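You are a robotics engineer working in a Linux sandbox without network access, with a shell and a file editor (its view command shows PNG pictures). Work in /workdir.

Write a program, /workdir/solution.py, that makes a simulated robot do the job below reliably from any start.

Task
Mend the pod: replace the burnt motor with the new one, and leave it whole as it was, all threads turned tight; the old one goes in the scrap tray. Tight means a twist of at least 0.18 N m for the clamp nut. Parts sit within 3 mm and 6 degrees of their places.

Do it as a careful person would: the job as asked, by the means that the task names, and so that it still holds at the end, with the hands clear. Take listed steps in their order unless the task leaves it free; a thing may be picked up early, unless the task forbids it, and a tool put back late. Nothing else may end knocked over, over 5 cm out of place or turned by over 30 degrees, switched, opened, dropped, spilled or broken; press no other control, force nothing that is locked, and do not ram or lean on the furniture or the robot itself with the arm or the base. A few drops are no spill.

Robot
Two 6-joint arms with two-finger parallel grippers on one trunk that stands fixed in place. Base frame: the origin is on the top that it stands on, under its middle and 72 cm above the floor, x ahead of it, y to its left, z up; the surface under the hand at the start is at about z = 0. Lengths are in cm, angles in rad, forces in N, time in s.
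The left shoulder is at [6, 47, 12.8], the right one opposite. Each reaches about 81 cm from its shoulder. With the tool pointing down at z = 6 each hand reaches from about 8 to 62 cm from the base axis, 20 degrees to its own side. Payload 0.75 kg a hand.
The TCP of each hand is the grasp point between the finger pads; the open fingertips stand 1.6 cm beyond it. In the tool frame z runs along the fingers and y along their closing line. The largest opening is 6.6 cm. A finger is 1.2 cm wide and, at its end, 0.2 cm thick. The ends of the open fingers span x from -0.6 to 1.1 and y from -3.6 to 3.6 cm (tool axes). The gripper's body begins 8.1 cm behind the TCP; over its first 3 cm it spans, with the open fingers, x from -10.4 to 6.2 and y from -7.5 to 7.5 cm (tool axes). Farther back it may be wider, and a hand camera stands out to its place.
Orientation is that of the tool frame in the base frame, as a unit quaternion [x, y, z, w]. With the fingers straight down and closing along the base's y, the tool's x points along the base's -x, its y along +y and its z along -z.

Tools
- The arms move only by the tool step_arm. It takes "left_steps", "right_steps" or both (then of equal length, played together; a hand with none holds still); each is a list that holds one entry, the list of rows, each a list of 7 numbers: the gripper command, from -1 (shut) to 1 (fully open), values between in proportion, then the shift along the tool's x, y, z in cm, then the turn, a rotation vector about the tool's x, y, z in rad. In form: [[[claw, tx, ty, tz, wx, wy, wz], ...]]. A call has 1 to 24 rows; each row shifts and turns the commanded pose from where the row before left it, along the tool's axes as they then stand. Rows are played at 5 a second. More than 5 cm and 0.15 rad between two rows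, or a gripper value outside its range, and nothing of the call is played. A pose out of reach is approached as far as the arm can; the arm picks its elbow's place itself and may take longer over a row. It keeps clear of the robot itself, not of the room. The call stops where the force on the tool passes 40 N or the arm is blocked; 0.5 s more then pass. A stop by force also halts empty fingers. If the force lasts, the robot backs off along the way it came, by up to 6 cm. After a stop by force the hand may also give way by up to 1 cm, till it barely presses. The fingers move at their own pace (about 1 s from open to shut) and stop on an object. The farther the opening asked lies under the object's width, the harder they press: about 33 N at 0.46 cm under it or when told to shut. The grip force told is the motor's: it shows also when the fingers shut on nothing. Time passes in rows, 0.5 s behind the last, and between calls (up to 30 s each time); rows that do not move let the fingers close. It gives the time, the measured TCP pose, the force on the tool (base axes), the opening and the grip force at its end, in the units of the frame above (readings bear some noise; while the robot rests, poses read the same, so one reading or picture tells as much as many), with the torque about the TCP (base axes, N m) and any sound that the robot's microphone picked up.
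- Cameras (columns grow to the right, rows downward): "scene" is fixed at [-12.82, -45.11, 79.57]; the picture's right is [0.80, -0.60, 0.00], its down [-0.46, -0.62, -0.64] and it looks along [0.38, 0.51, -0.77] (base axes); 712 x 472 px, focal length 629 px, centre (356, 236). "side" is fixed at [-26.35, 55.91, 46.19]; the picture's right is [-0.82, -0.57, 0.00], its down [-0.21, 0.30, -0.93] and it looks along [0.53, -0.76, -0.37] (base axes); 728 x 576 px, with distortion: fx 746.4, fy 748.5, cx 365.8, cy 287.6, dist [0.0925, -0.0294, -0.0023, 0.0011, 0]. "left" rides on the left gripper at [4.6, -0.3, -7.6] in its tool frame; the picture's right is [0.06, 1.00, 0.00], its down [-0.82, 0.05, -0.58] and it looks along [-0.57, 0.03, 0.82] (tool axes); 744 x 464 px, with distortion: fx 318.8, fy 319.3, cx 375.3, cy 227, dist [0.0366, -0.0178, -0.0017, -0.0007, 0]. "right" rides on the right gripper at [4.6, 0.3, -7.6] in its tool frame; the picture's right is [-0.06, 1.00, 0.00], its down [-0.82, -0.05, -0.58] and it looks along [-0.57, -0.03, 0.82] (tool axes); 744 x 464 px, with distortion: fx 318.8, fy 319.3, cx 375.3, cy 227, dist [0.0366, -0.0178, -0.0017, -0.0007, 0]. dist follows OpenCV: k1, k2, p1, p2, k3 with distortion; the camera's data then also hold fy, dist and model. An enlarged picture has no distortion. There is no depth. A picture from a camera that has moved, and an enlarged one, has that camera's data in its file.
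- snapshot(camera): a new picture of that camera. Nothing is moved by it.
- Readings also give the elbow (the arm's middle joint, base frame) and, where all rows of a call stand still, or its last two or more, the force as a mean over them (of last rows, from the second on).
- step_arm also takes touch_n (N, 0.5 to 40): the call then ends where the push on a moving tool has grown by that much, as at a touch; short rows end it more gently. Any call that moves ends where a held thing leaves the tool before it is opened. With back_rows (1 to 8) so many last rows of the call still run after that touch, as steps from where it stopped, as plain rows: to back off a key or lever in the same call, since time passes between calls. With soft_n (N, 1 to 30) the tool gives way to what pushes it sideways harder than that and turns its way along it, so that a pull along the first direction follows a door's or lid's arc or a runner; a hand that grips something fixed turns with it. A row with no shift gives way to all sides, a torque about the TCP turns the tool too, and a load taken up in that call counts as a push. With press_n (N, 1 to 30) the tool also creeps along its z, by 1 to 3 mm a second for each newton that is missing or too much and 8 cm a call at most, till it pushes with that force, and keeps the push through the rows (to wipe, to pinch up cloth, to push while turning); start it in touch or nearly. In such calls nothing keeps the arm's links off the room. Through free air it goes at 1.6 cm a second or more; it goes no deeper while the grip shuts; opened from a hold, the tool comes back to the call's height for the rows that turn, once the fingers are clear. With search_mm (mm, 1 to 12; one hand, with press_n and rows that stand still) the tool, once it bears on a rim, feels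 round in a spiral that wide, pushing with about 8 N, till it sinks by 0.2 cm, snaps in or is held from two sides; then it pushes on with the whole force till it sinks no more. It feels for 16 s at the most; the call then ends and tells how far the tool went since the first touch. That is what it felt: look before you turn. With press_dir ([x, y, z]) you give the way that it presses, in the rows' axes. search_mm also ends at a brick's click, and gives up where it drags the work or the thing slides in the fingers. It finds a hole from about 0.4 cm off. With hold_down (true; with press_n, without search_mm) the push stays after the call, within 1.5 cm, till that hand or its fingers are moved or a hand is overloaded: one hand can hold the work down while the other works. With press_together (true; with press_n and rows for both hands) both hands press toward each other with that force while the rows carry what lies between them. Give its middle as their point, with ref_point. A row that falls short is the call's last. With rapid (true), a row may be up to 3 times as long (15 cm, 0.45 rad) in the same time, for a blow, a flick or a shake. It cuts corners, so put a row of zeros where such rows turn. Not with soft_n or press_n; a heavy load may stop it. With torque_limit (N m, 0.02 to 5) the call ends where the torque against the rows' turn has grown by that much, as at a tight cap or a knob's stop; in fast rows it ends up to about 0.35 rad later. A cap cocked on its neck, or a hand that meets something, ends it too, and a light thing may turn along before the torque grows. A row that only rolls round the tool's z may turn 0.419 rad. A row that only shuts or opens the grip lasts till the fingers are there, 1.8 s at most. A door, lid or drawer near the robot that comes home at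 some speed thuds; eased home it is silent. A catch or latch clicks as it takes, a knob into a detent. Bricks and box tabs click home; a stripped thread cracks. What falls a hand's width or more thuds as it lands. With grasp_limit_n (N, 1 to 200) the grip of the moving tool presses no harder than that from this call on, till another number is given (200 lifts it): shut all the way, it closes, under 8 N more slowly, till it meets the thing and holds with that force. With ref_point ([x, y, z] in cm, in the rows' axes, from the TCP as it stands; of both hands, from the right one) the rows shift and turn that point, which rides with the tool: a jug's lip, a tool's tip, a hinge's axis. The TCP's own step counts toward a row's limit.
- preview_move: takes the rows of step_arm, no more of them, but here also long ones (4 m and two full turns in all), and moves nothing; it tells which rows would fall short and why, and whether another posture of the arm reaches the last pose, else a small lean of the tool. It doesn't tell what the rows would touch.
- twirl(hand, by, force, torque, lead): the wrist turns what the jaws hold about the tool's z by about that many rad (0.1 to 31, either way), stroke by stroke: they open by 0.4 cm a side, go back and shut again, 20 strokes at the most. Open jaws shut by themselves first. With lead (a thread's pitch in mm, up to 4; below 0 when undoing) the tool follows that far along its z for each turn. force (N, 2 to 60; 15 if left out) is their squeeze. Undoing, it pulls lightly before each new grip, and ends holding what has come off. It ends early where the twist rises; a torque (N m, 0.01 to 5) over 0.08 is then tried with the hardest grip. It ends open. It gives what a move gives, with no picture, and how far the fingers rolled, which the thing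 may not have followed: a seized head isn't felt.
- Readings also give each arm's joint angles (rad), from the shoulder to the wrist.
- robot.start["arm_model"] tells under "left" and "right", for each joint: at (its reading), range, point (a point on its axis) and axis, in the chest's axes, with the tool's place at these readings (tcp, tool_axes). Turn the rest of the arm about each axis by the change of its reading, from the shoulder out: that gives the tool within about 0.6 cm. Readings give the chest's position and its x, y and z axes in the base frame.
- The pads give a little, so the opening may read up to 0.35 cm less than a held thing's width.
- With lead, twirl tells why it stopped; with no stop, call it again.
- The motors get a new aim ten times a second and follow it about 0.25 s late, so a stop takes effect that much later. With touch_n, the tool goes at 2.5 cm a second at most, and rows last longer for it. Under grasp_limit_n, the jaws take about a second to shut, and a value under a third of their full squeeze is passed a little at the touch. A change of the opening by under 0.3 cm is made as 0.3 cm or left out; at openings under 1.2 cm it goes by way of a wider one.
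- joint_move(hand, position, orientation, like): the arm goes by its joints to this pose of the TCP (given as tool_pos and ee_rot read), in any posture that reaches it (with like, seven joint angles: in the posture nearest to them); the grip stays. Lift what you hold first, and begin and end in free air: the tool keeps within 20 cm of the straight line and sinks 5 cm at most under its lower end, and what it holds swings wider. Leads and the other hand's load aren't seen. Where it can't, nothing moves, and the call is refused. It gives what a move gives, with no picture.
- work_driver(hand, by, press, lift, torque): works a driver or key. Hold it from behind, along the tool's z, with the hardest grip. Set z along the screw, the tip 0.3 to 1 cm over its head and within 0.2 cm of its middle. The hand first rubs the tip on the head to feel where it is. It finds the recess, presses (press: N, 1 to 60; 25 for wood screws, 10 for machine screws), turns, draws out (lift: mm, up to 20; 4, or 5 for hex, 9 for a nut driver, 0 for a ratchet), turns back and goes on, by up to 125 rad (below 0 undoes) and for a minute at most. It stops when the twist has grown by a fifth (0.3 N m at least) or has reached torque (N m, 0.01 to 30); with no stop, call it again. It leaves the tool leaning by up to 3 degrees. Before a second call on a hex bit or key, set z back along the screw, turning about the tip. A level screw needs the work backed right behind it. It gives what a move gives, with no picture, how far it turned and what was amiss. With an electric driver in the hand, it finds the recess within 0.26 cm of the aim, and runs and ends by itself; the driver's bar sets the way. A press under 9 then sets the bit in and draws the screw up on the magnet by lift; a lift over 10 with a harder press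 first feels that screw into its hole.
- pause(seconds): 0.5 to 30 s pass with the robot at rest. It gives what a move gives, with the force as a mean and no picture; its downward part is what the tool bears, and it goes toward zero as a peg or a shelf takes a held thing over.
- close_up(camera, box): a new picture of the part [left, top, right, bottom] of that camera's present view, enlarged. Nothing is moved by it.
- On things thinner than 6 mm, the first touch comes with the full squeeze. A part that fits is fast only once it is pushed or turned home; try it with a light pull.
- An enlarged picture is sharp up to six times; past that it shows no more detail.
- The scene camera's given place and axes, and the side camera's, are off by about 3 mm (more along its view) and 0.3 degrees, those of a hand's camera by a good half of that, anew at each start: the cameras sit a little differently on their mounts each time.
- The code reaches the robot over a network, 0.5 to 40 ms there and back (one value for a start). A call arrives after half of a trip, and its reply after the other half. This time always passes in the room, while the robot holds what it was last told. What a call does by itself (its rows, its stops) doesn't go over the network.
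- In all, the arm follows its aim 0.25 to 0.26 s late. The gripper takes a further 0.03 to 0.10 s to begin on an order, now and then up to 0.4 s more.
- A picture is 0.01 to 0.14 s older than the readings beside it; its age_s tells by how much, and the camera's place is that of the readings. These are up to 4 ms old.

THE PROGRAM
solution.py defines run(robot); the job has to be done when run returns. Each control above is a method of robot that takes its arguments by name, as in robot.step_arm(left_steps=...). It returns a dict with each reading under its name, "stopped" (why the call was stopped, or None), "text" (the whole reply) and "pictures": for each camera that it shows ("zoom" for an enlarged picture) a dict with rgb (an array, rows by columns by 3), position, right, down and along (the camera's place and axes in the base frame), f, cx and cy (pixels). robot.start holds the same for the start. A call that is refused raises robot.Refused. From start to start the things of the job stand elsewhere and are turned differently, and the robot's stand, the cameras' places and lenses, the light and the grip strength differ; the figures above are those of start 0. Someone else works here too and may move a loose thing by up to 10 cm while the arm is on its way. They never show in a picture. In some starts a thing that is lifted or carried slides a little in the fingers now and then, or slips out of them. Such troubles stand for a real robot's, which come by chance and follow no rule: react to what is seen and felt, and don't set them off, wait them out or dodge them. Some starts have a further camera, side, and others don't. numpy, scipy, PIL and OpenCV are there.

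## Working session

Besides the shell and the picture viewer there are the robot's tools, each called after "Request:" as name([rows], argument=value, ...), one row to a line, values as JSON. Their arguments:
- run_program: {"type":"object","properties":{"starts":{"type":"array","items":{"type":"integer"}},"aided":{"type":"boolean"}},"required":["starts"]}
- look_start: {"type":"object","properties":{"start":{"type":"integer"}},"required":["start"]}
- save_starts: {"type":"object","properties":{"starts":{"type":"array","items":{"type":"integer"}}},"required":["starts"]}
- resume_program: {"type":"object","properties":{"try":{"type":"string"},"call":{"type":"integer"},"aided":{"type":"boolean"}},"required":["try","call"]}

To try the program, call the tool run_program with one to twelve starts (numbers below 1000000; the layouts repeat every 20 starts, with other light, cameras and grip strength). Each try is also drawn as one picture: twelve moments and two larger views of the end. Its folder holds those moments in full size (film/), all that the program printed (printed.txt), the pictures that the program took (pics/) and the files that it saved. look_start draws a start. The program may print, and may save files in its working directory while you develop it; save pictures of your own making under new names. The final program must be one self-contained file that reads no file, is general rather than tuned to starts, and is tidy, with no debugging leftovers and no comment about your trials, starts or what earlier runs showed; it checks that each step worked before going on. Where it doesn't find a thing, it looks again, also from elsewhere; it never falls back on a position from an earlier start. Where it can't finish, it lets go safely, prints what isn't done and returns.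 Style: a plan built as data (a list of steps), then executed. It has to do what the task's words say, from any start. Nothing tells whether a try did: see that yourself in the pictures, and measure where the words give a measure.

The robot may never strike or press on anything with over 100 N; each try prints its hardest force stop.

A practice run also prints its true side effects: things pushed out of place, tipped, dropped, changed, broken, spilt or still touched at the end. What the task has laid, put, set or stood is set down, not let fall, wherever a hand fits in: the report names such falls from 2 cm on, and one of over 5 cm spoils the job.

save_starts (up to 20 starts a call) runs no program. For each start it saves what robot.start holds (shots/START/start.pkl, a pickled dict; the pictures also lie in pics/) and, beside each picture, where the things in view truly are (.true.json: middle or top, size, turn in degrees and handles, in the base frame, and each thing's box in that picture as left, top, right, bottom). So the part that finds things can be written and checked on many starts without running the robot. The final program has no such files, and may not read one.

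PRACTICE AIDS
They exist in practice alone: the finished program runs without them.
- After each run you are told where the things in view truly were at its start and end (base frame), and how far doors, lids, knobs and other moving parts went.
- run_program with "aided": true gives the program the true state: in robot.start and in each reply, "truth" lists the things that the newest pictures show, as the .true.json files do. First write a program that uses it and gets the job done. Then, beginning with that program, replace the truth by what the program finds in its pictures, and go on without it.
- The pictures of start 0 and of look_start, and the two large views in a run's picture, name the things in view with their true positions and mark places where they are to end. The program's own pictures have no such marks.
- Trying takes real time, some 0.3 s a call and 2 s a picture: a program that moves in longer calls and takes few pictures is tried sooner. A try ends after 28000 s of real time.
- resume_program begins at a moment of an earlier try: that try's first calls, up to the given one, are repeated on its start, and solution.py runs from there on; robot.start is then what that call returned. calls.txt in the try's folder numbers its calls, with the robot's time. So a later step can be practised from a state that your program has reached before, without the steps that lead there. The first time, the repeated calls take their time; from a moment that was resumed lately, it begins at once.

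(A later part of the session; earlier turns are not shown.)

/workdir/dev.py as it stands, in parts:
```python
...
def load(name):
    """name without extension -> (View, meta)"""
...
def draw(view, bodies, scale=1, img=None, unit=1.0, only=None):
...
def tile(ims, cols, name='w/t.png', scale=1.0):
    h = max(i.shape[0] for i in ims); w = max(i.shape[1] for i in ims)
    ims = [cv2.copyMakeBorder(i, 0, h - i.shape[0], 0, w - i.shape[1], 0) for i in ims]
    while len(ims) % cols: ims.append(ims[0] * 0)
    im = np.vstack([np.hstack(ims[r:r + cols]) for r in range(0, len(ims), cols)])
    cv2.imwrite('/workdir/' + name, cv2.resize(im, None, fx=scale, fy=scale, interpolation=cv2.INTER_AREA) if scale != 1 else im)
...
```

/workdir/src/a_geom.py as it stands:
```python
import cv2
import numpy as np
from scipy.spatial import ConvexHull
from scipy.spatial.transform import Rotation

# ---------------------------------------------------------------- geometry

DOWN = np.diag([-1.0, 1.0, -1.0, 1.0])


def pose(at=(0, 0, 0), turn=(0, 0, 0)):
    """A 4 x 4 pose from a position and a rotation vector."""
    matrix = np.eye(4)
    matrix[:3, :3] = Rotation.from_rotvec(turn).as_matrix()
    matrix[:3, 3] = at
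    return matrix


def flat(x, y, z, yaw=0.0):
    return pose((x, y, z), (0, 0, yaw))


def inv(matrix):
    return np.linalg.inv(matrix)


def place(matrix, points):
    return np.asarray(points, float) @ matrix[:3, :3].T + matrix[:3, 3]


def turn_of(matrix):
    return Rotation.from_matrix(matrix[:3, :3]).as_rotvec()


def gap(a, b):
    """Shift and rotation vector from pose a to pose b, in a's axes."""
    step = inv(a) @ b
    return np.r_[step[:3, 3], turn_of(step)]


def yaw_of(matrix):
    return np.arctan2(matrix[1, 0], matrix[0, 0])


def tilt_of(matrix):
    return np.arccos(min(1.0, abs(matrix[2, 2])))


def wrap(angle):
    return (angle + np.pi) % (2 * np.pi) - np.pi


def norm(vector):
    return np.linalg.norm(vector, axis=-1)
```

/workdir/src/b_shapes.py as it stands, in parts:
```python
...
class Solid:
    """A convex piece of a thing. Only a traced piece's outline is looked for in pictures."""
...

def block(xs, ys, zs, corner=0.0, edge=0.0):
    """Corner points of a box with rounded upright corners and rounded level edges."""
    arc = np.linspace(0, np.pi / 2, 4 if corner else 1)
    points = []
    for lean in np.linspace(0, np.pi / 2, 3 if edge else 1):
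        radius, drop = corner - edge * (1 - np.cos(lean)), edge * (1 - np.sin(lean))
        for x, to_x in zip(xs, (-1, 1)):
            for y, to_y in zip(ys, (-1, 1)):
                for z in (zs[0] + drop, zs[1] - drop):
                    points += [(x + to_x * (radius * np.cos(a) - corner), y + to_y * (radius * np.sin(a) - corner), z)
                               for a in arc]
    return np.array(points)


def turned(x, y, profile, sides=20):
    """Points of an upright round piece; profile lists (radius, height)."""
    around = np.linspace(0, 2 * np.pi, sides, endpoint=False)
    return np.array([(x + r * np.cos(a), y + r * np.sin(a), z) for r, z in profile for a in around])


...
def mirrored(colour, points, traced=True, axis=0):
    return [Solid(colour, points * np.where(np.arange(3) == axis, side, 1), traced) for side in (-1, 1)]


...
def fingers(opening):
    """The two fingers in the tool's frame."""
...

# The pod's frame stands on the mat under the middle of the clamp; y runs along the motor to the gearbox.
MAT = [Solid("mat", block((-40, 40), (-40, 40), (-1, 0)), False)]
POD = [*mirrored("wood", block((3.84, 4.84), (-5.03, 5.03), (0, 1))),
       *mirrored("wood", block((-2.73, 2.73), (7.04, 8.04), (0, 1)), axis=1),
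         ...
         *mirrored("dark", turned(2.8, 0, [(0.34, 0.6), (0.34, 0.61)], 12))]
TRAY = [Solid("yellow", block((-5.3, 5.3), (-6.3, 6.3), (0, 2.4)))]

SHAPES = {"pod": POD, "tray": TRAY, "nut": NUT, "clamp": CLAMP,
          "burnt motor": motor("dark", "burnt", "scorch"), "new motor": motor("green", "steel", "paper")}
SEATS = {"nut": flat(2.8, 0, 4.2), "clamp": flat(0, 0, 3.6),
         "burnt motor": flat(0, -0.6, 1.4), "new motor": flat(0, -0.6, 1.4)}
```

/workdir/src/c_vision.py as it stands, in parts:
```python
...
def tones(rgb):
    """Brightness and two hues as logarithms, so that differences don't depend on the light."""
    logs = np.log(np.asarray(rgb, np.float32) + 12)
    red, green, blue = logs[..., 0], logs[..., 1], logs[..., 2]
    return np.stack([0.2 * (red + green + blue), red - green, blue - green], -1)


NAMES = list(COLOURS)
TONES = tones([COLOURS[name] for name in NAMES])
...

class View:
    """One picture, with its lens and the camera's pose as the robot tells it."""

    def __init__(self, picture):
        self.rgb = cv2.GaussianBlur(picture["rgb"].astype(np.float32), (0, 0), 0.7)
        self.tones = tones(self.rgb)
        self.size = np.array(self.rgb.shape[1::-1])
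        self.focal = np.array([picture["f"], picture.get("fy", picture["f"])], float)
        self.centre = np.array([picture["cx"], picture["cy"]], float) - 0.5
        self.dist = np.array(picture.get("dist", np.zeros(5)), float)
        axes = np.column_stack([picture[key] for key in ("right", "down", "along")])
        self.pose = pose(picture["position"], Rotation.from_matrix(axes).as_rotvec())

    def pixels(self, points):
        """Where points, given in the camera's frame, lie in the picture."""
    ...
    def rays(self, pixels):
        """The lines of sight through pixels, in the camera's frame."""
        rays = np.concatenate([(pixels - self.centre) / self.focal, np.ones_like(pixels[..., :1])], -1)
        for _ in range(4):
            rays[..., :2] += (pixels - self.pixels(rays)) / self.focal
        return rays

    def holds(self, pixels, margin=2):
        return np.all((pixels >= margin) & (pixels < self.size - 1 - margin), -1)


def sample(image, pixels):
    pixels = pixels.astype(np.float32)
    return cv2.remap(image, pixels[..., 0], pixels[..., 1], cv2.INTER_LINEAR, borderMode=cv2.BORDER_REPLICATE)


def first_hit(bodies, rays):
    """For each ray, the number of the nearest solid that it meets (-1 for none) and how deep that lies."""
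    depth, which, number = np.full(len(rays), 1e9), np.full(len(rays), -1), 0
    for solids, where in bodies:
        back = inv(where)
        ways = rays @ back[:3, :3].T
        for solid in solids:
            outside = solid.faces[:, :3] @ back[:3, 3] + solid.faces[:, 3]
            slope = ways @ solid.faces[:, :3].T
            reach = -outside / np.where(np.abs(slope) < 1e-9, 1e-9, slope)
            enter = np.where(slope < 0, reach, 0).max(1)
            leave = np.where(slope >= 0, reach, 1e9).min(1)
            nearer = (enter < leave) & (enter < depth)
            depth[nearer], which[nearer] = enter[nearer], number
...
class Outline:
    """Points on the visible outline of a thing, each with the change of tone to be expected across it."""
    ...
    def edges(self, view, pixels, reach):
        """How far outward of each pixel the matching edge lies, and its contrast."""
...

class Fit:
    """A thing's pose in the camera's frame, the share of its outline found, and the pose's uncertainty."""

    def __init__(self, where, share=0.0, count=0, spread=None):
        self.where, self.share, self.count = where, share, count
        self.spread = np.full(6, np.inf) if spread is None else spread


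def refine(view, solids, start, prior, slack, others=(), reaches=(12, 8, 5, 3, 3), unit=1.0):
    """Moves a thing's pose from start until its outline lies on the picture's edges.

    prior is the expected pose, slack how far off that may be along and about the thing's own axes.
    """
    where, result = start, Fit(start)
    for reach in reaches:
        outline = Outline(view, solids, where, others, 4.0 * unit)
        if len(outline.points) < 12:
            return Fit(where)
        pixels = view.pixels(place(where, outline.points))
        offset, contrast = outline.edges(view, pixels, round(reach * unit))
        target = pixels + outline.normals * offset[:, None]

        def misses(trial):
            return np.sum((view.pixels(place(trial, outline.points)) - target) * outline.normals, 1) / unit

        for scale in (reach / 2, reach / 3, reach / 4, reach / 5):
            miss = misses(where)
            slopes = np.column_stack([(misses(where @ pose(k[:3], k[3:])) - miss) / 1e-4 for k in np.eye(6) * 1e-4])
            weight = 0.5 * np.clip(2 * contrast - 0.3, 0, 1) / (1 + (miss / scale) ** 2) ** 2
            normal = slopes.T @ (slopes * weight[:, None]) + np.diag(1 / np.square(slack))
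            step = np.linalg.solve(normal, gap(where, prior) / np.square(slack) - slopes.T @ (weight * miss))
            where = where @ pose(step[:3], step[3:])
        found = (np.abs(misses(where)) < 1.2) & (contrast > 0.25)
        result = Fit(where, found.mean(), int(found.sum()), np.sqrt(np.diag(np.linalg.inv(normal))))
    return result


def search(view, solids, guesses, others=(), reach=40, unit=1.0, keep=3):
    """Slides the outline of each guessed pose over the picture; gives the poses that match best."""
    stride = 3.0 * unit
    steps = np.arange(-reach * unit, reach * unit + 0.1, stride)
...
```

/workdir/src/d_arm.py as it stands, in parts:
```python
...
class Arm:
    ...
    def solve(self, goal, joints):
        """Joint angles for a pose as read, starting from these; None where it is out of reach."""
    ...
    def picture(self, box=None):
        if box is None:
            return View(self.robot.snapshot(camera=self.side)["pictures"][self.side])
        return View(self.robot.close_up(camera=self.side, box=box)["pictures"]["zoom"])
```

View /workdir/w/t.png

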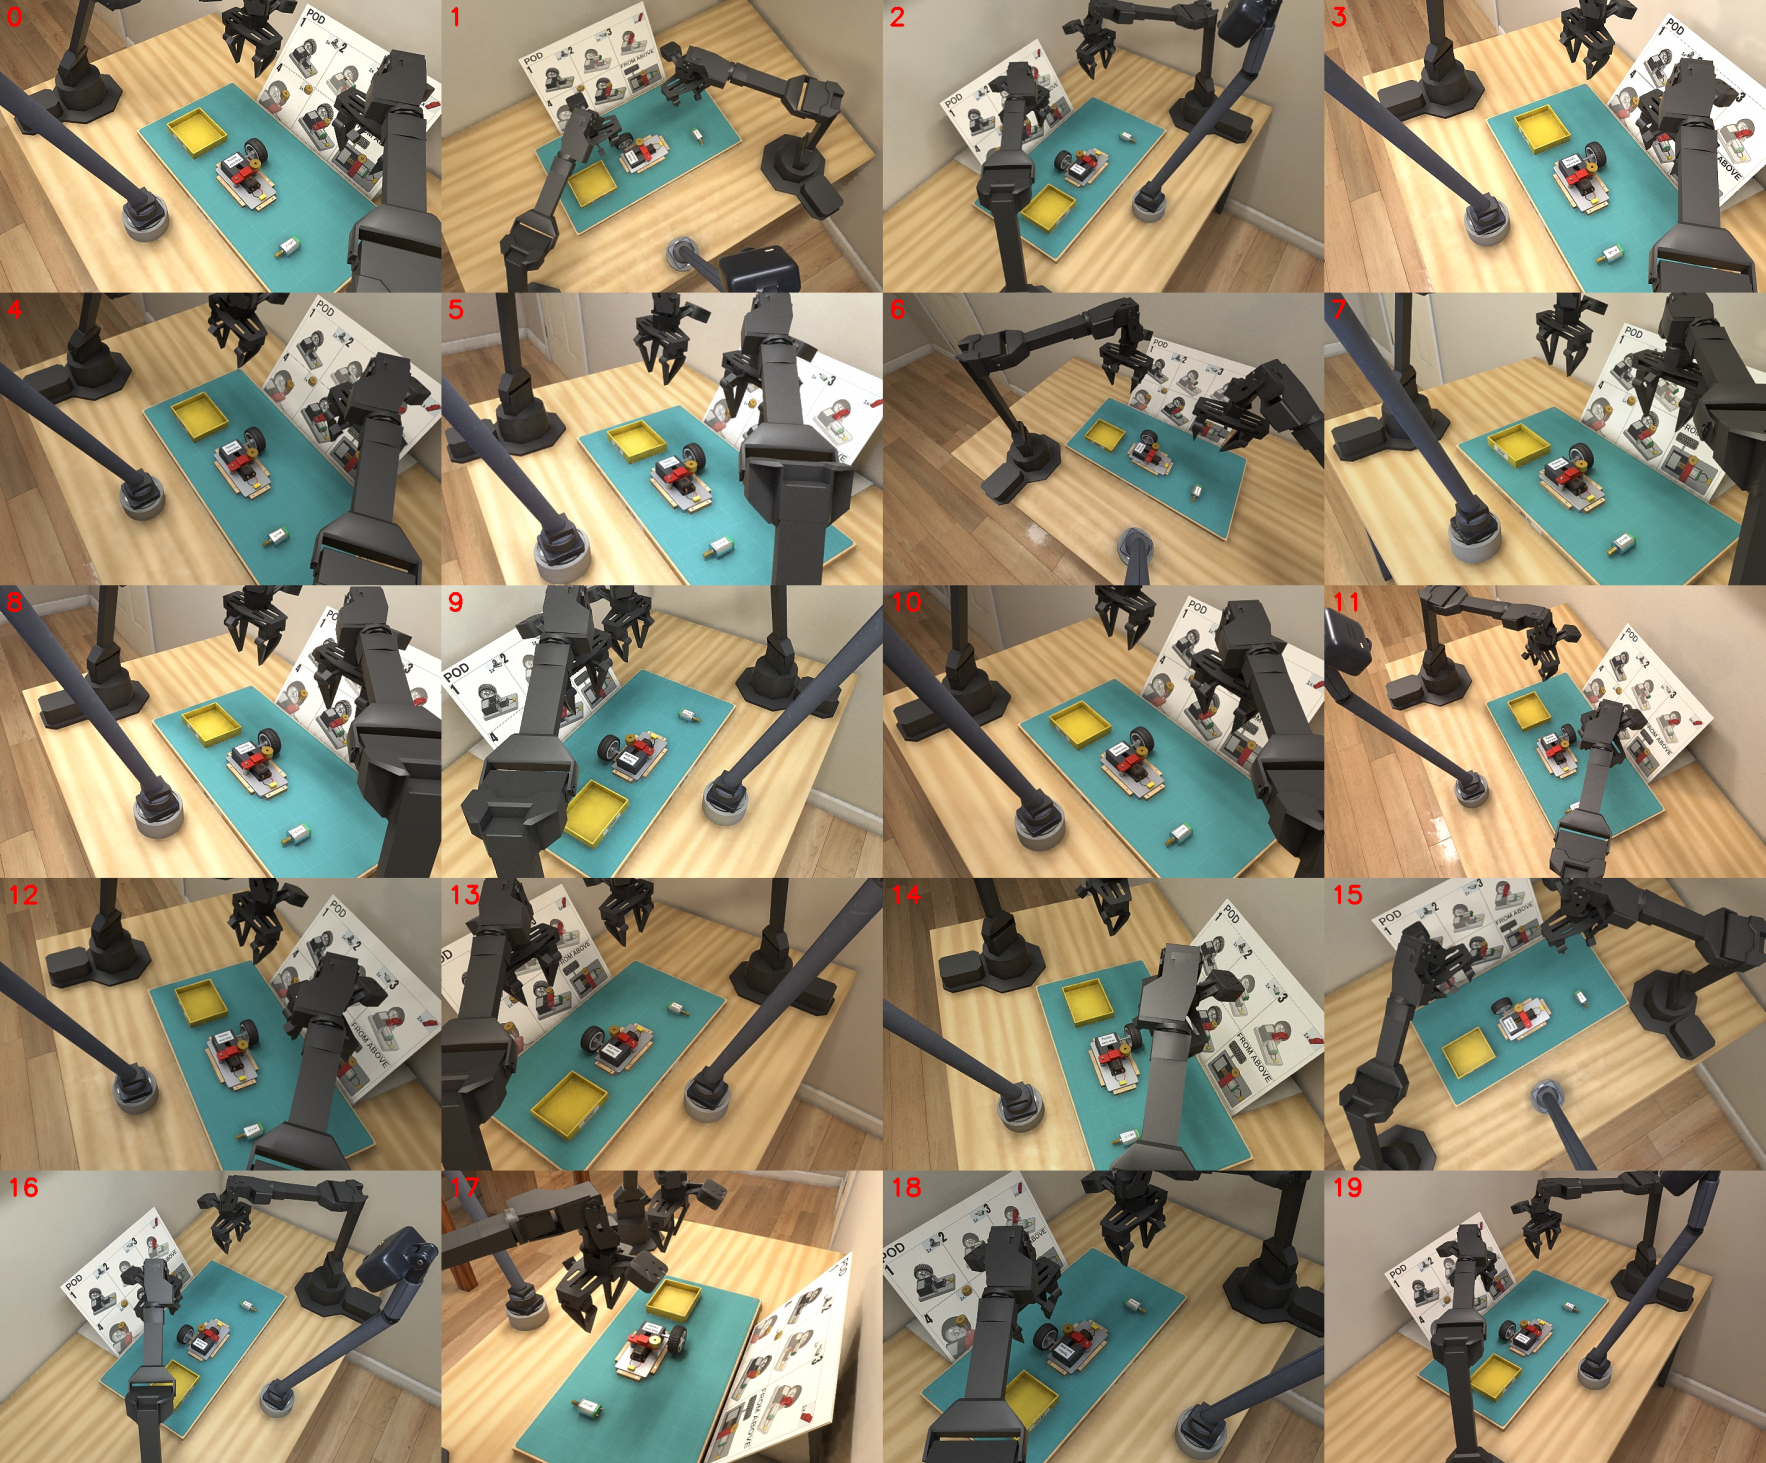

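```bash
cd /workdir && cp -r src src_old && python3 - <<'E'
s=open('src/a_geom.py').read()
s=s.replace('''def inv(matrix):''','''def raised(matrix, height):
    return flat(0, 0, height) @ matrix


def inv(matrix):''')
s=s.replace('''def tilt_of(matrix):
    return np.arccos(min(1.0, abs(matrix[2, 2])))
''','''def tilt_of(matrix):
    return np.arccos(np.clip(matrix[2, 2], -1, 1))


def levelled(matrix):
    """The nearest pose whose z points straight up."""
    return flat(*matrix[:3, 3], np.arctan2(matrix[1, 0] - matrix[0, 1], matrix[0, 0] + matrix[1, 1]))
''')
open('src/a_geom.py','w').write(s)

s=open('src/b_shapes.py').read()
s=s.replace('''def block(xs''','''class Cluster:
    """Placed solids, gathered for quick tests of distance."""

    def __init__(self, bodies):
        pieces = [(place(where, solid.points), solid.faces @ inv(where)) for solids, where in bodies for solid in solids]
        self.points, self.faces = (np.concatenate(column) for column in zip(*pieces))
        self.first_points, self.first_faces = (np.cumsum([0, *map(len, column[:-1])]) for column in zip(*pieces))

    def outside(self, other, where):
        heights = place(where, other.points) @ self.faces[:, :3].T + self.faces[:, 3]
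        return np.maximum.reduceat(np.minimum.reduceat(heights, other.first_points, 0), self.first_faces, 1)

    def clearance(self, other, where):
        """The least room between this and another cluster at a pose; it errs on the short side."""
        return np.maximum(self.outside(other, where), other.outside(self, inv(where)).T).min()


def block(xs''')
s=s.replace('''MAT = [Solid("mat", block((-40, 40), (-40, 40), (-1, 0)), False)]
''','')
s=s.replace('''# The pod's frame stands''','''PALM = [Solid("finger", block((-10.4, 6.2), (-7.5, 7.5), (-14, -8.1))),
        Solid("finger", block((2.5, 7), (-2.3, 2.3), (-9, -6.5)))]
TRUNK = [Solid("dark", turned(0, 0, [(8, 0), (8, 60)], 12))]
MAT = [Solid("mat", block((-100, 100), (-100, 100), (-5, 0)), False)]
MAT_HEIGHT = 2.0

# The pod's frame stands''')
s=s.replace('''TRAY = [Solid("yellow", block((-5.3, 5.3), (-6.3, 6.3), (0, 2.4)))]''','''TRAY = [Solid("yellow", block((-5.3, 5.3), (-6.3, 6.3), (0, 0.4)), False),
        *mirrored("yellow", block((4.9, 5.3), (-6.3, 6.3), (0, 2.4))),
        *mirrored("yellow", block((-5.3, 5.3), (5.9, 6.3), (0, 2.4)), axis=1)]''')
open('src/b_shapes.py','w').write(s)

s=open('src/c_vision.py').read()
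s=s.replace('''        self.pose = pose(picture["position"], Rotation.from_matrix(axes).as_rotvec())
''','''        self.pose = pose(picture["position"], Rotation.from_matrix(axes).as_rotvec())
        self.foreground = []
''')
s=s.replace('''    def holds(self, pixels, margin=2):
        return np.all((pixels >= margin) & (pixels < self.size - 1 - margin), -1)
''','''    def holds(self, pixels, margin=2):
        return np.all((pixels >= margin) & (pixels < self.size - 1 - margin), -1)

    def on_level(self, pixels, height):
        """Where the lines of sight through pixels meet a level plane, in the base frame."""
        ways = self.rays(np.asarray(pixels, float)) @ self.pose[:3, :3].T
        return self.pose[:3, 3] + ways * (height - self.pose[2, 3]) / np.minimum(ways[..., 2:], -0.05)

    def mat(self):
        """Which pixels show the teal mat."""
        teal = (self.tones[..., 1] < -0.3) & (np.abs(self.tones[..., 2]) < 0.3)
        return cv2.morphologyEx(teal.astype(np.uint8), cv2.MORPH_OPEN, np.ones((5, 5), np.uint8)) > 0

    def patches(self, colour, size):
        """The middles of the patches most like a colour, the best first. The mat shows the camera's cast."""
        mat = self.mat()
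        cast = np.median(self.tones[mat], axis=0) - TONES[NAMES.index("mat")] if mat.sum() > 500 else np.zeros(3)
        off = (self.tones - cast * (1, 0.5, 1) - TONES[NAMES.index(colour)]) / (0.45, 0.3, 0.3)
        likeness = cv2.GaussianBlur(np.exp(-0.5 * norm(off) ** 2), (0, 0), size / 2)
        rows, columns = np.nonzero((likeness >= cv2.dilate(likeness, np.ones((2 * size + 1,) * 2))) & (likeness > 0.03))
        return np.c_[columns, rows][np.argsort(-likeness[rows, columns])]
''')
a=s.index('class Fit:')
s=s[:a]+'''class Fit:
    """A thing's pose, with the share and the number of its outline's points that were found in the picture."""

    def __init__(self, where, share=0.0, count=0):
        self.where, self.share, self.count = where, share, count
        self.merit = count * share ** 2


def refine(view, solids, start, prior, slack, others):
    """Moves a thing's pose from start until its outline lies on the picture's edges.

    Poses are in the camera's frame. prior is the expected one, slack how far off it may be in the base's axes.
    """
    axes = np.kron(np.eye(2), (view.pose @ prior)[:3, :3])
    firmness = axes.T @ np.diag(1 / np.square(slack)) @ axes
    where, spacing = start, np.clip(view.focal[0] / start[2, 3] / 5, 2.0, 4.0)
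    for reach in (9, 6, 4, 3, 3):
        outline = Outline(view, solids, where, others, spacing)
        if len(outline.points) < 12:
            return Fit(where)
        pixels = view.pixels(place(where, outline.points))
        offset, contrast = outline.edges(view, pixels, reach)
        target = pixels + outline.normals * offset[:, None]

        def misses(trial):
            return np.sum((view.pixels(place(trial, outline.points)) - target) * outline.normals, 1)

        for scale in (reach / 2, reach / 3, reach / 4, reach / 5):
            miss = misses(where)
            slopes = np.column_stack([(misses(where @ nudge) - miss) / NUDGE for nudge in NUDGES])
            weight = 0.5 * np.clip(2 * contrast - 0.3, 0, 1) / (1 + (miss / scale) ** 2) ** 2
            step = np.linalg.solve(slopes.T @ (slopes * weight[:, None]) + firmness,
                                   firmness @ gap(where, prior) - slopes.T @ (weight * miss))
            where = where @ pose(step[:3], step[3:])
    found = (np.abs(misses(where)) < 1.2) & (contrast > 0.25)
    return Fit(where, found.mean(), int(found.sum()))


def search(view, solids, guesses, others, reach):
    """Slides the outline of each guessed pose over the picture; gives (slid pose, guess), the best first."""
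    steps = np.arange(-reach, reach + 0.1, 3.0)
    shifts = np.stack(np.meshgrid(steps, steps), -1).reshape(-1, 2)
    found = []
    for guess in guesses:
        outline = Outline(view, solids, guess, others, np.clip(view.focal[0] / guess[2, 3] / 3, 3.0, 7.0))
        if len(outline.points) < 8:
            continue
        points = place(guess, outline.points)
        pixels = view.pixels(points)[:, None] + shifts
        score = (np.clip(outline.contrast(view, pixels, 3.0), -0.3, 0.8) * view.holds(pixels)).sum(0) / (len(points) + 15)
        middle = np.median(points, axis=0)
        for _ in range(2):
            best = shifts[score.argmax()]
            seen = view.rays(view.pixels(middle) + best)
            found.append((score.max(), pose(seen * middle[2] - middle) @ guess, guess))
            score = np.where(norm(shifts - best) < 10, -1, score)
    return [entry[1:] for entry in sorted(found, key=lambda entry: -entry[0])]


def match(view, solids, guesses, slack, others, reach=15, tried=2):
    """The best fit of a thing near the guessed poses; all poses are in the base frame."""
    back = inv(view.pose)
    others = [(group, back @ where) for group, where in others] + view.foreground
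    starts = search(view, solids, [back @ guess for guess in guesses], others, reach)[:tried]
    best = max((refine(view, solids, start, guess, slack, others) for start, guess in starts),
               key=lambda fit: fit.merit, default=Fit(np.eye(4)))
    return Fit(view.pose @ best.where, best.share, best.count)
'''
s=s.replace('''

class View:''','''NUDGE = 1e-4
NUDGES = [pose(step[:3], step[3:]) for step in np.eye(6) * NUDGE]


class View:''',1)
open('src/c_vision.py','w').write(s)
E
cat > src/e_bench.py <<'E'

# ---------------------------------------------------------------- what is known of the bench

# A colour by which a thing is spotted, and where on the thing that colour lies.
CUES = {"pod": ("red", (0, 0, 4.4)), "tray": ("yellow", (0, 0, 1.2)), "nut": ("brass", (0, 0, 0.75)),
        "clamp": ("red", (0, 0, 0.5)), "burnt motor": ("scorch", (0, -0.6, 1.8)), "new motor": ("paper", (0, -0.6, 1.8))}
LYING = (2, 2, 0.3, 0.03, 0.03, 0.3)


class Bench:
    """Where the things stand, in the base frame. A thing that is in a hand or lost has no place here."""

    def __init__(self):
        self.places = {}
        self.board = np.zeros((0, 2), np.float32)
        self.floor = flat(0, 0, MAT_HEIGHT)

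    def bodies(self, *without):
        return [(MAT, self.floor)] + [(SHAPES[name], where) for name, where in self.places.items() if name not in without]

    def note_board(self, view):
        rows, columns = np.nonzero(view.mat()[::3, ::3])
        if len(rows) > 100:
            points = view.on_level(np.c_[columns, rows] * 3, self.floor[2, 3])[:, :2]
            self.board = cv2.convexHull(np.r_[self.board, points].astype(np.float32))[:, 0]

    def inset(self, point):
        """How far a point lies inside the board's edge."""
        return cv2.pointPolygonTest(self.board, (float(point[0]), float(point[1])), True) if len(self.board) else 0.0

    def spot(self, view, name):
        """Looks for a thing anywhere on the board, turned any way."""
        colour, point = CUES[name]
        scale = view.focal[0] * -view.pose[2, 2] / (view.pose[2, 3] - self.floor[2, 3])
        size = max(3, int(scale * (6 if name == "tray" else 1.2)))
        middles = view.on_level(view.patches(colour, size), self.floor[2, 3] + point[2])
        middles = [middle for middle in middles if self.inset(middle) > -1][:4]
        yaws = np.radians(np.arange(0, {"nut": 1, "clamp": 180, "tray": 180}.get(name, 360), 10))
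        guesses = [flat(*middle, yaw) @ pose(np.negative(point)) for middle in middles for yaw in yaws]
        solids = SHAPES[name] + self.mounted(name)
        return match(view, solids, guesses, LYING, self.bodies(name), 3 * int(0.6 * scale + 1), 5)

    def mounted(self, name):
        return [Solid(solid.colour, place(SEATS[part], solid.points), solid.traced)
                for part in ("clamp", "nut", "burnt motor") for solid in SHAPES[part]] if name == "pod" else []
E
sed -i 's/\[abc\]_\*/[a-e]_*/' dev.py
cat > w/c2.py <<'E'
exec(open('/workdir/dev.py').read())
import sys,time
ims=[]
for s in map(int,sys.argv[2:]):
    cam=sys.argv[1]
    if not os.path.exists('shots/%d/pics/000_%s.png'%(s,cam)): continue
    v,_=load('shots/%d/pics/000_%s'%(s,cam)); b=Bench(); b.note_board(v)
    tr={t['name']:t for t in json.load(open('shots/%d/pics/000_scene.true.json'%s))['things'] if 'centre' in t}
    pod=np.array(tr['motor clamp']['centre'])*[1,1,0]+[0,0,2]
    true={'pod':pod,'tray':pod+[-.5,19.5,0],'new motor':pod+[-3.8,-18.5,0]}
    line='%2d board x %.0f..%.0f y %.0f..%.0f'%(s,*(b.board[:,0].min()-pod[0],b.board[:,0].max()-pod[0],b.board[:,1].min()-pod[1],b.board[:,1].max()-pod[1]))
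    for n in true:
        t=time.time(); f=b.spot(v,n)
        line+=' | %s %.2f/%d d %s yaw %.0f t%.1f'%(n[:4],f.share,f.count,np.round(f.where[:3,3]-true[n],1),np.degrees(yaw_of(f.where)),time.time()-t)
        if f.share>0.4: b.places[n]=f.where
    print(line,flush=True)
    ims.append(draw(v,[(g,inv(v.pose)@w) for g,w in b.bodies()],1))
tile(ims,3,scale=0.8)
E
python3 -c "
import json; print(json.load(open('/workdir/shots/0/pics/000_scene.true.json')).keys())"; python3 w/c2.py scene $(seq 0 19)
```

```text
dict_keys(['time_s', 'things'])
 0 board x -12..20 y -31..30 | pod 0.78/191 d [-0.3 -0.2 -0. ] yaw 0 t0.9 | tray 1.00/72 d [-0.3 -0.2 -0.1] yaw 0 t0.3 | new  0.63/39 d [-0.2 -0.2  0. ] yaw 90 t0.5
 1 board x -12..20 y -30..31 | pod 0.85/233 d [-0.1  0.6 -0. ] yaw -0 t0.8 | tray 0.88/87 d [-0.   0.7 -0. ] yaw -0 t0.3 | new  0.26/7 d [ 6.1 15.5  0. ] yaw -50 t0.5
 2 board x -12..20 y -29..31 | pod 0.82/121 d [0.2 0.6 0. ] yaw -0 t0.7 | tray 0.87/60 d [ 0.4  0.5 -0. ] yaw -0 t0.3 | new  0.85/23 d [0.1 0.7 0. ] yaw 97 t0.4
 3 board x -12..20 y -29..30 | pod 0.82/246 d [ 0.1  0.  -0.1] yaw -0 t0.9 | tray 0.97/78 d [ 0.1  0.  -0.1] yaw -0 t0.3 | new  0.59/37 d [0.1 0.1 0. ] yaw 91 t0.5
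 4 board x -13..19 y -29..32 | pod 0.83/260 d [-0.7  1.   0.3] yaw -0 t0.9 | tray 0.90/91 d [-0.5  1.5  0. ] yaw 180 t0.3 | new  0.61/38 d [-0.6  1.   0. ] yaw 90 t0.5
 5 board x -12..20 y -31..30 | pod 0.77/211 d [ 0.5 -0.6  0. ] yaw -0 t1.0 | tray 0.96/76 d [ 0.6 -0.7 -0.1] yaw -1 t0.3 | new  0.81/55 d [ 0.5 -0.6  0. ] yaw 89 t0.5
 6 board x -12..20 y -31..30 | pod 0.86/164 d [ 0.2 -0.4  0.2] yaw -0 t0.7 | tray 0.94/46 d [ 0.6 -0.  -0. ] yaw 180 t0.2 | new  0.40/10 d [ 0.5 12.  -0. ] yaw 29 t0.4
 7 board x -12..20 y -30..31 | pod 0.81/223 d [-0.3  0.1  0.2] yaw -0 t1.0 | tray 0.96/70 d [-0.1  0.5 -0. ] yaw 0 t0.3 | new  0.82/54 d [-0.2  0.1  0. ] yaw 89 t0.5
 8 board x -11..21 y -30..32 | pod 0.79/215 d [0.6 0.9 0.4] yaw 1 t1.0 | tray 0.91/64 d [ 1.   1.8 -0. ] yaw 1 t0.3 | new  0.72/46 d [0.8 0.7 0. ] yaw 90 t0.5
 9 board x -11..21 y -31..30 | pod 0.84/210 d [ 0.8 -0.2  0. ] yaw 0 t1.3 | tray 0.66/113 d [ 0.7 -0.1  0. ] yaw 0 t0.3 | new  0.79/31 d [ 1.  -0.2  0. ] yaw 89 t0.5
10 board x -12..20 y -30..31 | pod 0.79/224 d [0.2 0.6 0.1] yaw 0 t1.0 | tray 0.99/72 d [ 0.4  0.9 -0. ] yaw 0 t0.3 | new  0.82/50 d [0.3 0.5 0. ] yaw 89 t0.5
11 board x -11..21 y -30..31 | pod 0.78/169 d [0.8 0.4 0. ] yaw -0 t0.8 | tray 0.80/66 d [ 0.9  0.6 -0. ] yaw -0 t0.3 | new  0.30/10 d [ 2.1 11.  -0. ] yaw 92 t0.5
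12 board x -12..20 y -30..31 | pod 0.81/232 d [ 0.3  0.5 -0. ] yaw -0 t1.0 | tray 0.78/78 d [ 0.4  0.7 -0. ] yaw 180 t0.3 | new  0.59/38 d [0.3 0.4 0. ] yaw 90 t0.5
13 board x -11..21 y -31..30 | pod 0.88/249 d [ 0.5 -0.4  0.3] yaw -0 t0.9 | tray 0.86/151 d [ 0.5 -0.2  0.3] yaw 180 t0.3 | new  0.82/31 d [ 0.7 -0.7  0. ] yaw 88 t0.5
14 board x -12..20 y -31..30 | pod 0.82/265 d [ 0.1 -0.6  0. ] yaw -0 t0.9 | tray 0.79/80 d [ 0.2 -0.5 -0. ] yaw -0 t0.3 | new  0.33/13 d [ 1.3 16.   0. ] yaw -1 t0.5
15 board x -12..20 y -30..31 | pod 0.88/249 d [-0.2  0.4  0. ] yaw -0 t0.8 | tray 0.97/126 d [-0.   0.6 -0.1] yaw -0 t0.3 | new  0.31/11 d [ 0.3 25.2 -0. ] yaw -4 t0.5
16 board x -13..19 y -31..30 | pod 0.84/186 d [-1.  -0.3  0. ] yaw -0 t0.8 | tray 0.64/65 d [-0.8 -0.5 -0.1] yaw 180 t0.3 | new  0.93/28 d [-1.  -0.3  0. ] yaw 93 t0.5
17 board x -12..20 y -30..30 | pod 0.70/191 d [0.1 0.  0.1] yaw 0 t1.0 | tray 0.87/61 d [ 0.3 -0.1 -0.1] yaw -0 t0.3 | new  0.63/46 d [ 0.  -0.1 -0. ] yaw 87 t0.6
18 board x -12..20 y -29..31 | pod 0.85/202 d [ 0.2  0.5 -0.1] yaw 0 t1.0 | tray 0.44/78 d [ 0.1  0.4 -0.1] yaw -180 t0.4 | new  0.83/40 d [0.2 0.7 0. ] yaw 91 t0.5
19 board x -12..20 y -31..30 | pod 0.83/117 d [ 0.1 -0.6 -0. ] yaw -0 t0.7 | tray 0.85/57 d [ 0.2 -0.6 -0. ] yaw 180 t0.3 | new  0.88/23 d [-0.  -0.6  0. ] yaw 92 t0.5
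```

```bash
cd /workdir && cat w/e7.py; grep -n "stop=" runs/0*/calls.log | grep -v "stop=None" | sed 's/.*stop=//' | cut -c1-260 | sed 's/row [0-9]*/row N/' | sort | uniq -c; grep -h "stop=None \[.\+\]" runs/0*/calls.log | sed 's/.*stop=None//' | cut -c1-200 | sed 's/[0-9.]\+/N/g' | sort | uniq -c | sort -rn | head -20; python3 - <<'E'
import pickle
d=pickle.load(open('/workdir/shots/0/start.pkl','rb'))
print(d['arm_model']['right']['range'], d['arm_model']['right']['point'], d['arm_model']['right']['axis'])
for s in range(20):
    d=pickle.load(open('/workdir/shots/%d/start.pkl'%s,'rb')); print(s,d['left_tool_pos'],d['right_tool_pos'],d['left_ee_rot'],list(d['pictures']))
E
```

```text
START = 0
def run(robot):
    robot = Spy(robot); t0 = _time.time()
    x = Ex(robot); a = x.arm; a.claw = 2 * 3.6 / 6.6 - 1
    a.error = np.r_[0.04, -0.28, 0, np.radians([0.2, 2.15, 0.2])]
    a.mount = _pickle.load(open('/workdir/runs/008_start0/p0174.pkl', 'rb'))['mount']; x.on = ['clamp', 'burnt motor']
    x.look('first')
    def say(t): print('   ', t, 'q6 %.2f' % a.joints[5], a.pose[:3, 3] - p0[:3, 3], a.reading('contact_force'), a.reading('wrist_torque'), a.opening)
    a.grip(3.0)
    x.goto(x.at(0.39, 0, 7.3, 0), 0.1, 0.2); x.look('above')
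    x.goto(x.at(0.39, 0, 5.95, 0), 0.06, 0.08); x.look('at'); x.part('clamp', x.pod @ SEATS['clamp'], [.1, .1, .1, .02, .02, .02]); x.ext('at', 'side')
    p0 = a.pose; a.grip(0, 20); say('gripped')
    for i in range(10):
        a.play([[0, 0, -0.08, 0, 0, 0]] * 4); say('lift')
    x.on = ['burnt motor']; x.held = ('clamp', pose((0.39, 0, 2.35)) @ DOWN)
    x.look('lifted'); x.ext('lifted', 'side'); robot.tell('nut', 'clamp', 'base', 'motor')
    x.goto(x.at(0.39, 0, 9.5, 0), 0.2, 0.3); x.look('high')
    x.goto(x.at(9, -8, 9.5, 0), 0.3, 0.4); x.look('over')
    x.goto(x.at(9, -8, 3.5, 0), 0.3, 0.4); p0 = a.pose
    print(a.play([[0, 0, 0.1, 0, 0, 0]] * 24, touch_n=4)); say('touch')
    for i in range(3): a.play([np.zeros(6)] * 2); say('rest')
    robot.tell('clamp'); a.grip(3.2); say('opened'); x.held = None; x.look('set'); robot.tell('clamp')
    x.goto(x.at(9, -8, 9.5, 0), 0.3, 0.4); x.look('over clamp')
    x.goto(x.at(0, -1.4, 9, 90), 0.2, 0.3); x.look('over motor'); x.zoom('motor', [240, 0, 510, 168]); x.ext('bare motor', 'side'); x.ext('bare motor', 'scene', half=35)
    a.grip(3.7)
    x.goto(x.at(0, -1.4, 6, 90), 0.1, 0.2); x.look('above motor'); x.zoom('motor', [240, 30, 510, 198])
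      1 stopped in row N (right hand): the force on the tool changed by as much as was asked; the commanded pose now lies on the row's line, as far along as the tool got ["stopped in row 11 (right hand): the force on the tool changed by as much as was asked; the comm
      1 stopped in row N (right hand): the force on the tool changed by as much as was asked; the commanded pose now lies on the row's line, as far along as the tool got ["stopped in row 16 (right hand): the force on the tool changed by as much as was asked; the comm
      1 stopped in row N (right hand): the force on the tool changed by as much as was asked; the commanded pose now lies on the row's line, as far along as the tool got ["stopped in row 22 (right hand): the force on the tool changed by as much as was asked; the comm
      1 stopped in row N (right hand): the held thing left the tool; the commanded pose is now the measured one ['stopped in row 16 (right hand): the held thing left the tool; the commanded pose is now the measured one']
      1 the grip shut on nothing ['fingers rolled: -4.433', 'strokes: 3', 'stopped: the grip shut on nothing']
      3 the jaws are shut, and hold nothing ['fingers rolled: 0.0', 'strokes: 0', 'stopped: the jaws are shut, and hold nothing']
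      1  ["right hand out of reach, approached as far as the arm can: row N (row N: the arm would meet the robot's body; short by N cm and N rad)"]
[[-3.05433, 3.05433], [-1.81514, 1.22173], [0.0, 0.0], [0.03491, 3.10669], [-3.05433, 3.05433], [-1.8326, 2.19911], [-3.05433, 3.05433]] [[6.0, -47.0, -4.8], [6.0, -47.0, 0.0], [6.0, -47.0, 0.0], [10.4, -43.49, 30.07], [25.99, -31.01, 31.15], [33.79, -24.78, 31.69], [33.7, -24.86, 21.22]] [[0.0, 0.0, 1.0], [-0.6245, 0.781, 0.0], [0.0, 0.0, 0.0], [-0.6245, 0.781, 0.0], [0.7798, 0.6236, 0.0542], [-0.6245, 0.781, -0.001], [-0.0087, -0.0082, -0.9999]]
0 [34.55, 7.95, 24.3] [33.61, -24.94, 24.52] [0.0, 1.0, 0.006, -0.004] ['scene', 'right', 'left', 'side']
1 [34.72, 7.22, 24.32] [35.55, -22.09, 24.5] [0.001, 1.0, 0.005, -0.004] ['scene', 'right', 'left', 'side']
2 [33.27, 12.15, 24.38] [30.95, -17.27, 28.32] [0.001, 1.0, 0.006, -0.004] ['scene', 'right', 'left', 'side']
3 [32.07, 15.14, 24.43] [32.15, -14.88, 24.37] [0.001, 1.0, 0.005, -0.004] ['scene', 'right', 'left', 'side']
4 [28.31, 6.62, 27.98] [34.21, -24.12, 24.52] [0.001, 1.0, 0.005, -0.003] ['scene', 'right', 'left', 'side']
5 [31.23, 16.7, 24.47] [34.77, -6.96, 24.29] [0.0, 1.0, 0.003, -0.003] ['scene', 'right', 'left', 'side']
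6 [33.18, 25.48, 26.77] [28.83, -3.33, 24.31] [0.0, 1.0, 0.003, -0.004] ['scene', 'right', 'left', 'side']
7 [32.45, 14.21, 24.45] [32.36, -14.48, 24.51] [0.002, 1.0, 0.004, -0.003] ['scene', 'right', 'left', 'side']
8 [27.56, 9.16, 27.54] [32.74, -13.51, 24.47] [0.0, 1.0, 0.004, -0.003] ['scene', 'right', 'left', 'side']
9 [26.8, 11.24, 29.56] [33.18, -12.48, 24.39] [0.0, 1.0, 0.005, -0.003] ['scene', 'right', 'left', 'side']
10 [32.44, 14.32, 27.42] [32.14, -14.79, 24.46] [0.001, 1.0, 0.004, -0.004] ['scene', 'right', 'left', 'side']
11 [31.66, 15.9, 24.48] [31.37, -16.55, 24.47] [0.001, 1.0, 0.005, -0.003] ['scene', 'right', 'left', 'side']
12 [33.52, 11.54, 24.38] [31.46, -16.36, 24.47] [0.0, 1.0, 0.005, -0.004] ['scene', 'right', 'left', 'side']
13 [33.39, 11.96, 26.5] [31.51, -16.1, 24.49] [0.001, 1.0, 0.005, -0.003] ['scene', 'right', 'left', 'side']
14 [27.97, 21.77, 31.96] [27.82, -8.19, 27.77] [0.001, 1.0, 0.003, -0.003] ['scene', 'right', 'left', 'side']
15 [35.11, 5.04, 24.32] [27.05, -22.86, 32.26] [0.0, 1.0, 0.005, -0.005] ['scene', 'right', 'left', 'side']
16 [34.95, 5.96, 24.22] [33.08, -25.63, 27.97] [0.0, 1.0, 0.006, -0.005] ['scene', 'right', 'left', 'side']
17 [32.91, 13.13, 24.45] [32.58, -13.94, 24.45] [0.001, 1.0, 0.004, -0.002] ['scene', 'right', 'left', 'side']
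18 [33.36, 12.0, 24.37] [26.65, -11.33, 29.52] [-0.001, 1.0, 0.005, -0.004] ['scene', 'right', 'left', 'side']
19 [33.89, 10.5, 24.45] [30.61, -17.86, 24.5] [0.001, 1.0, 0.004, -0.003] ['scene', 'right', 'left', 'side']
```

```bash
cd /workdir && cat > src/d_arm.py <<'E'

# ---------------------------------------------------------------- the arms

JOINTS = [0, 1, 3, 4, 5, 6]
FULL_OPENING = 6.6
FINGERTIPS = np.array([0.39, 0, 1.57])
MOUNTS = {"left": pose((4.655, -0.285, -7.605), (-0.4900, -0.4614, 1.4595)),
          "right": pose((4.655, 0.285, -7.605), (-0.4688, -0.4978, 1.5744))}


class Trouble(Exception):
    """A step didn't work as it should."""


class Arm:
    """One arm. Its poses are true ones: the readings, corrected by what its camera has seen."""

    def __init__(self, robot, side):
        self.robot, self.side = robot, side
        model = robot.start["arm_model"][side]
        self.home, self.limits, self.pivots, self.axes = (
            np.array(model[key], float)[JOINTS] for key in ("at", "range", "point", "axis"))
        self.axes /= norm(self.axes)[:, None]
        self.tool = pose(model["tcp"], Rotation.from_matrix(np.transpose(model["tool_axes"])).as_rotvec())
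        self.chest = pose(robot.start["chest position"],
                          Rotation.from_matrix(np.transpose(robot.start["chest axes"])).as_rotvec())
        self.shoulder = place(self.chest, self.pivots[1])
        self.mount, self.calibrated = MOUNTS[side], False
        self.error = np.zeros(6)
        self.lag = np.zeros(6)
        self.claw = 1.0
        self.held, self.load = None, None
        self.note(robot.start)

    def note(self, reply):
        self.reply = reply
        self.read = pose(self.reading("tool_pos"), Rotation.from_quat(self.reading("ee_rot")).as_rotvec())
        self.joints = self.reading("joint angles")[JOINTS]
        self.opening = float(self.reading("grip_width"))

    def reading(self, name):
        return np.array(self.reply[f"{self.side}_{name}"], float)

    @property
    def pose(self):
        return self.shifted(self.read, self.error)

    @property
    def band(self):
        """How far each joint's aim has to lead before its friction lets it move."""
        return np.array([0.002, 0.00042 * self.distance(self.read), 0.005, 0.003, 0.003, 0.003])

    def distance(self, where):
        return norm(where[:2, 3] - self.shoulder[:2])

    @staticmethod
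    def shifted(where, error):
        result = pose(turn=error[3:]) @ where
        result[:3, 3] = where[:3, 3] + error[:3]
        return result

    def correct(self, true_pose):
        self.error = np.r_[true_pose[:3, 3] - self.read[:3, 3], turn_of(true_pose @ inv(self.read))]

    def forward(self, joints):
        """The tool's pose at these joint angles, and how it changes with each."""
        chain, pivots, axes = self.chest, [], []
        for pivot, axis, angle in zip(self.pivots, self.axes, joints - self.home):
            pivots.append(place(chain, pivot))
            axes.append(chain[:3, :3] @ axis)
            hinge = pose(turn=axis * angle)
            hinge[:3, 3] = pivot - hinge[:3, :3] @ pivot
            chain = chain @ hinge
        tool = chain @ self.tool
        return tool, np.vstack([np.cross(axes, tool[:3, 3] - pivots).T, np.transpose(axes)])

    def posture(self, goal, near=None, margin=0.0):
        """The joint angles for a true pose, or None where it is out of reach."""
        aim = self.forward(self.joints)[0] @ inv(self.read) @ self.shifted(goal, -self.error)
        joints, weights = self.joints if near is None else near, np.array([1, 1, 1, 20, 20, 20])
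        for _ in range(40):
            tool, slopes = self.forward(joints)
            miss = np.r_[aim[:3, 3] - tool[:3, 3], turn_of(aim @ inv(tool))] * weights
            if norm(miss) < 2e-3:
                joints = np.r_[joints[:5], wrap(joints[5])]
                room = np.minimum(joints - self.limits[:, 0], self.limits[:, 1] - joints)
                return joints if room.min() > margin else None
            slopes = slopes * weights[:, None]
            step = np.linalg.solve(slopes.T @ slopes + 0.3 * np.eye(6), slopes.T @ miss)
            joints = joints + step * min(1.0, 0.4 / np.abs(step[:5]).max())
        return None

    def postures(self, poses):
        path = []
        for where in poses:
            path.append(self.posture(where, path[-1] if path else None))
            if path[-1] is None:
                raise Trouble(f"the {self.side} hand can't reach {np.round(where[:3, 3], 1)}")
        return path

    def way(self, goal, pace):
        """True poses along the straight way to a goal, the turn shared out among the joints."""
        start, end = self.joints, self.postures([goal])[0]
        count = int(max(norm(goal[:3, 3] - self.pose[:3, 3]) / pace, abs(end[5] - start[5]) / 0.12)) + 1
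        fix, poses = self.read @ inv(self.forward(start)[0]), []
        for share in np.arange(1, count + 1) / count:
            poses.append(self.shifted(fix @ self.forward(start + share * (end - start))[0], self.error))
            poses[-1][:3, 3] = self.pose[:3, 3] + share * (goal[:3, 3] - self.pose[:3, 3])
        return poses

    def play(self, rows, **options):
        """Plays rows; tells whether they were stopped."""
        for first in range(0, len(rows), 24):
            steps = [[self.claw, *map(float, row)] for row in rows[first:first + 24]]
            try:
                self.note(self.robot.step_arm(**{f"{self.side}_steps": [steps]}, **options))
            except self.robot.Refused as refusal:
                raise Trouble(f"a move was refused: {refusal}") from None
            if self.held and self.opening < 1.0:
                self.lag = np.zeros(6)
                raise Trouble(f"the {self.held} left the fingers")
            if self.reply["stopped"]:
                return True
        return False

    def steer(self, aims, **options):
        """Takes the joints' aims through these values. Rows count to 0.01 cm, so what is rounded off is carried on."""
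        command, rows = self.forward(self.joints + self.lag)[0], []
        for aim in aims:
            goal = self.forward(aim)[0]
            step = gap(command, goal)
            for left in range(int(max(norm(step[:3]) / 4.8, norm(step[3:]) / 0.145)) + 1, 0, -1):
                step = gap(command, goal) / left
                rows.append(np.r_[step[:3].round(2), step[3:].round(4)])
                command = command @ pose(rows[-1][:3], rows[-1][3:])
        stopped = self.play(rows, **options)
        self.lag = np.zeros(6) if stopped else np.clip(aims[-1] - self.joints, -self.band, self.band)
        return stopped

    def follow(self, poses, **options):
        """Goes through true poses, leading each joint by what its friction holds back."""
        start, path, lead, aims = self.joints, self.postures(poses), self.lag, []
        for before, joints in zip([start] + path, path):
            lead = np.where(np.abs(joints - before) > 0.0008 / len(path), np.sign(joints - before) * self.band, lead)
            aims += [joints + lead] if aims else [start + (self.lag + lead) / 2, start + lead, joints + lead]
        stopped = self.steer(aims, **options)
        if not stopped:
            moved = self.joints - start
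            self.lag = np.where((np.abs(moved) > 0.004) & (moved * lead > 0), lead, self.lag)
        return stopped

    def move(self, goal, pace=0.15, **options):
        return self.follow(self.way(goal, pace), **options)

    def off(self, goal, point=FINGERTIPS):
        """How far a point of the tool is from where the goal puts it."""
        return place(self.pose, point) - place(goal, point)

    def settle(self, goal, level=0.05, height=0.15, point=FINGERTIPS):
        """Brings a point of the tool to within level sideways and height upright of where the goal puts it.

        The last millimetres are left to elbow and wrist, which stick least.
        """
        for _ in range(3):
            shift = self.off(goal, point)
            if norm(shift[:2]) < 0.3 and abs(shift[2]) < max(0.3, height) and norm(gap(self.pose, goal)[3:]) < 0.025:
                break
            if self.move(goal, touch_n=12):
                raise Trouble(f"the {self.side} hand met something")
        moved = np.zeros(6)
        for _ in range(10):
            shift, roll = self.off(goal, point), gap(self.pose, goal)[5]
            if norm(shift[:2]) < level and abs(shift[2]) < height and abs(roll) < 0.012:
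                break
            tool, slopes = self.forward(self.joints)
            slopes[:3] += np.cross(slopes[3:].T, tool[:3, :3] @ point).T
            step = np.zeros(6)
            if abs(shift[2]) > 0.7 * height:
                step[2] = np.clip(-shift[2] / slopes[2, 2], -0.02, 0.02)
            step[3:5] = np.linalg.solve(slopes[:2, 3:5], -shift[:2] - slopes[:2, 2] * step[2])
            step[5] = roll * (abs(roll) > 0.006)
            step = 0.8 * step + 0.0015 * np.sign(step) * ((np.abs(step) > 0.0012) & (moved * step <= 0))
            start, count = self.joints, int(np.abs(step).max() / 0.004) + 1
            self.steer([start + self.lag + step * (k + 1) / count for k in range(count)])
            moved = self.joints - start

    def roll(self, angle, pace=0.3, **options):
        """Turns the tool about its own z; tells whether it was stopped."""
        count = int(abs(angle) / pace) + 1
        return self.play([[0, 0, 0, 0, 0, round(angle / count, 4)]] * count, **options)

    def grip(self, opening, force=200):
        self.claw = float(np.clip(2 * opening / FULL_OPENING - 1, -1, 1))
        self.play([np.zeros(6)] * 2, grasp_limit_n=force)

    def picture(self):
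        view = View(self.robot.snapshot(camera=self.side)["pictures"][self.side])
        view.pose = self.pose @ self.mount
        view.foreground = [(fingers(self.opening), inv(self.mount))]
        return view

    def calibrate(self):
        """Finds how the camera sits on the hand, from where it sees the empty fingers."""
        view = self.picture()
        view.foreground = []
        fit = match(view, fingers(self.opening), [self.pose], (0.2, 0.2, 0.2, 0.002, 0.002, 0.002), [], 21)
        print('   mount', self.side, gap(self.pose, fit.where), round(fit.share, 2), fit.count)  #dbg
        if fit.share > 0.6:
            self.mount, self.calibrated = inv(fit.where) @ view.pose, True

    def outfit(self, opening=None, load=None):
        """The hand, with what it holds, as a cluster in the tool's frame."""
        bodies = [(fingers(opening or self.opening) + PALM, np.eye(4))]
        return Cluster(bodies + ([(SHAPES[self.held], self.load)] if self.held else []))
E
cat > w/c3.py <<'E'
exec(open('/workdir/dev.py').read())
import time
b=Bench(); pod=flat(23.7,-6,2); b.places={'pod':pod}
st=Cluster(b.bodies()+[(TRUNK,np.eye(4))]); print(len(st.points),len(st.faces))
hand=Cluster([(fingers(3.6)+PALM,np.eye(4))])
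for spin in (90,-90):
  for lean in (-15,-10,0,10,15):
    out=[]
    for y in (-2.0,-1.7,-1.35,-1.0,-0.7):
        g=flat(0,y,1.1,np.radians(spin))@pose(turn=(0,np.radians(lean),0))@DOWN@pose((0,0,0.5)-FINGERTIPS)
        t=time.time(); out.append(st.clearance(hand,pod@SEATS['new motor']@g)); t=time.time()-t
    print(spin,lean,np.round(out,2),round(t,4))
b.places['burnt motor']=pod@SEATS['burnt motor']; st=Cluster(b.bodies())
for w in (2.8,3.0):
  for z in (0.7,0.8,0.9): print('clamp',w,z,st.clearance(Cluster([(fingers(w)+PALM,np.eye(4))]),pod@SEATS['clamp']@flat(0,0,z)@DOWN@pose(-FINGERTIPS)))
E
python3 w/c3.py
```

```text
564 502
90 -15 [ 0.1   0.1   0.33  0.27 -0.03] 0.0002
90 -10 [ 0.1   0.1   0.33  0.17 -0.13] 0.0002
90 0 [ 0.1   0.1   0.14 -0.19 -0.48] 0.0002
90 10 [ 0.08 -0.08 -0.36 -0.66 -0.85] 0.0002
90 15 [-0.2  -0.32 -0.61 -0.89 -0.88] 0.0002
-90 -15 [ 0.1   0.01 -0.16 -0.42 -0.69] 0.0002
-90 -10 [ 0.1   0.1   0.   -0.19 -0.47] 0.0002
-90 0 [ 0.1   0.1   0.28  0.2  -0.09] 0.0002
-90 10 [0.1  0.1  0.27 0.39 0.09] 0.0002
-90 15 [0.1  0.1  0.26 0.37 0.07] 0.0002
clamp 2.8 0.7 0.3038088999999964
clamp 2.8 0.8 0.342077199999995
clamp 2.8 0.9 0.40957449999999795
clamp 3.0 0.7 0.3038088999999964
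clamp 3.0 0.8 0.342077199999995
clamp 3.0 0.9 0.40957449999999795
```

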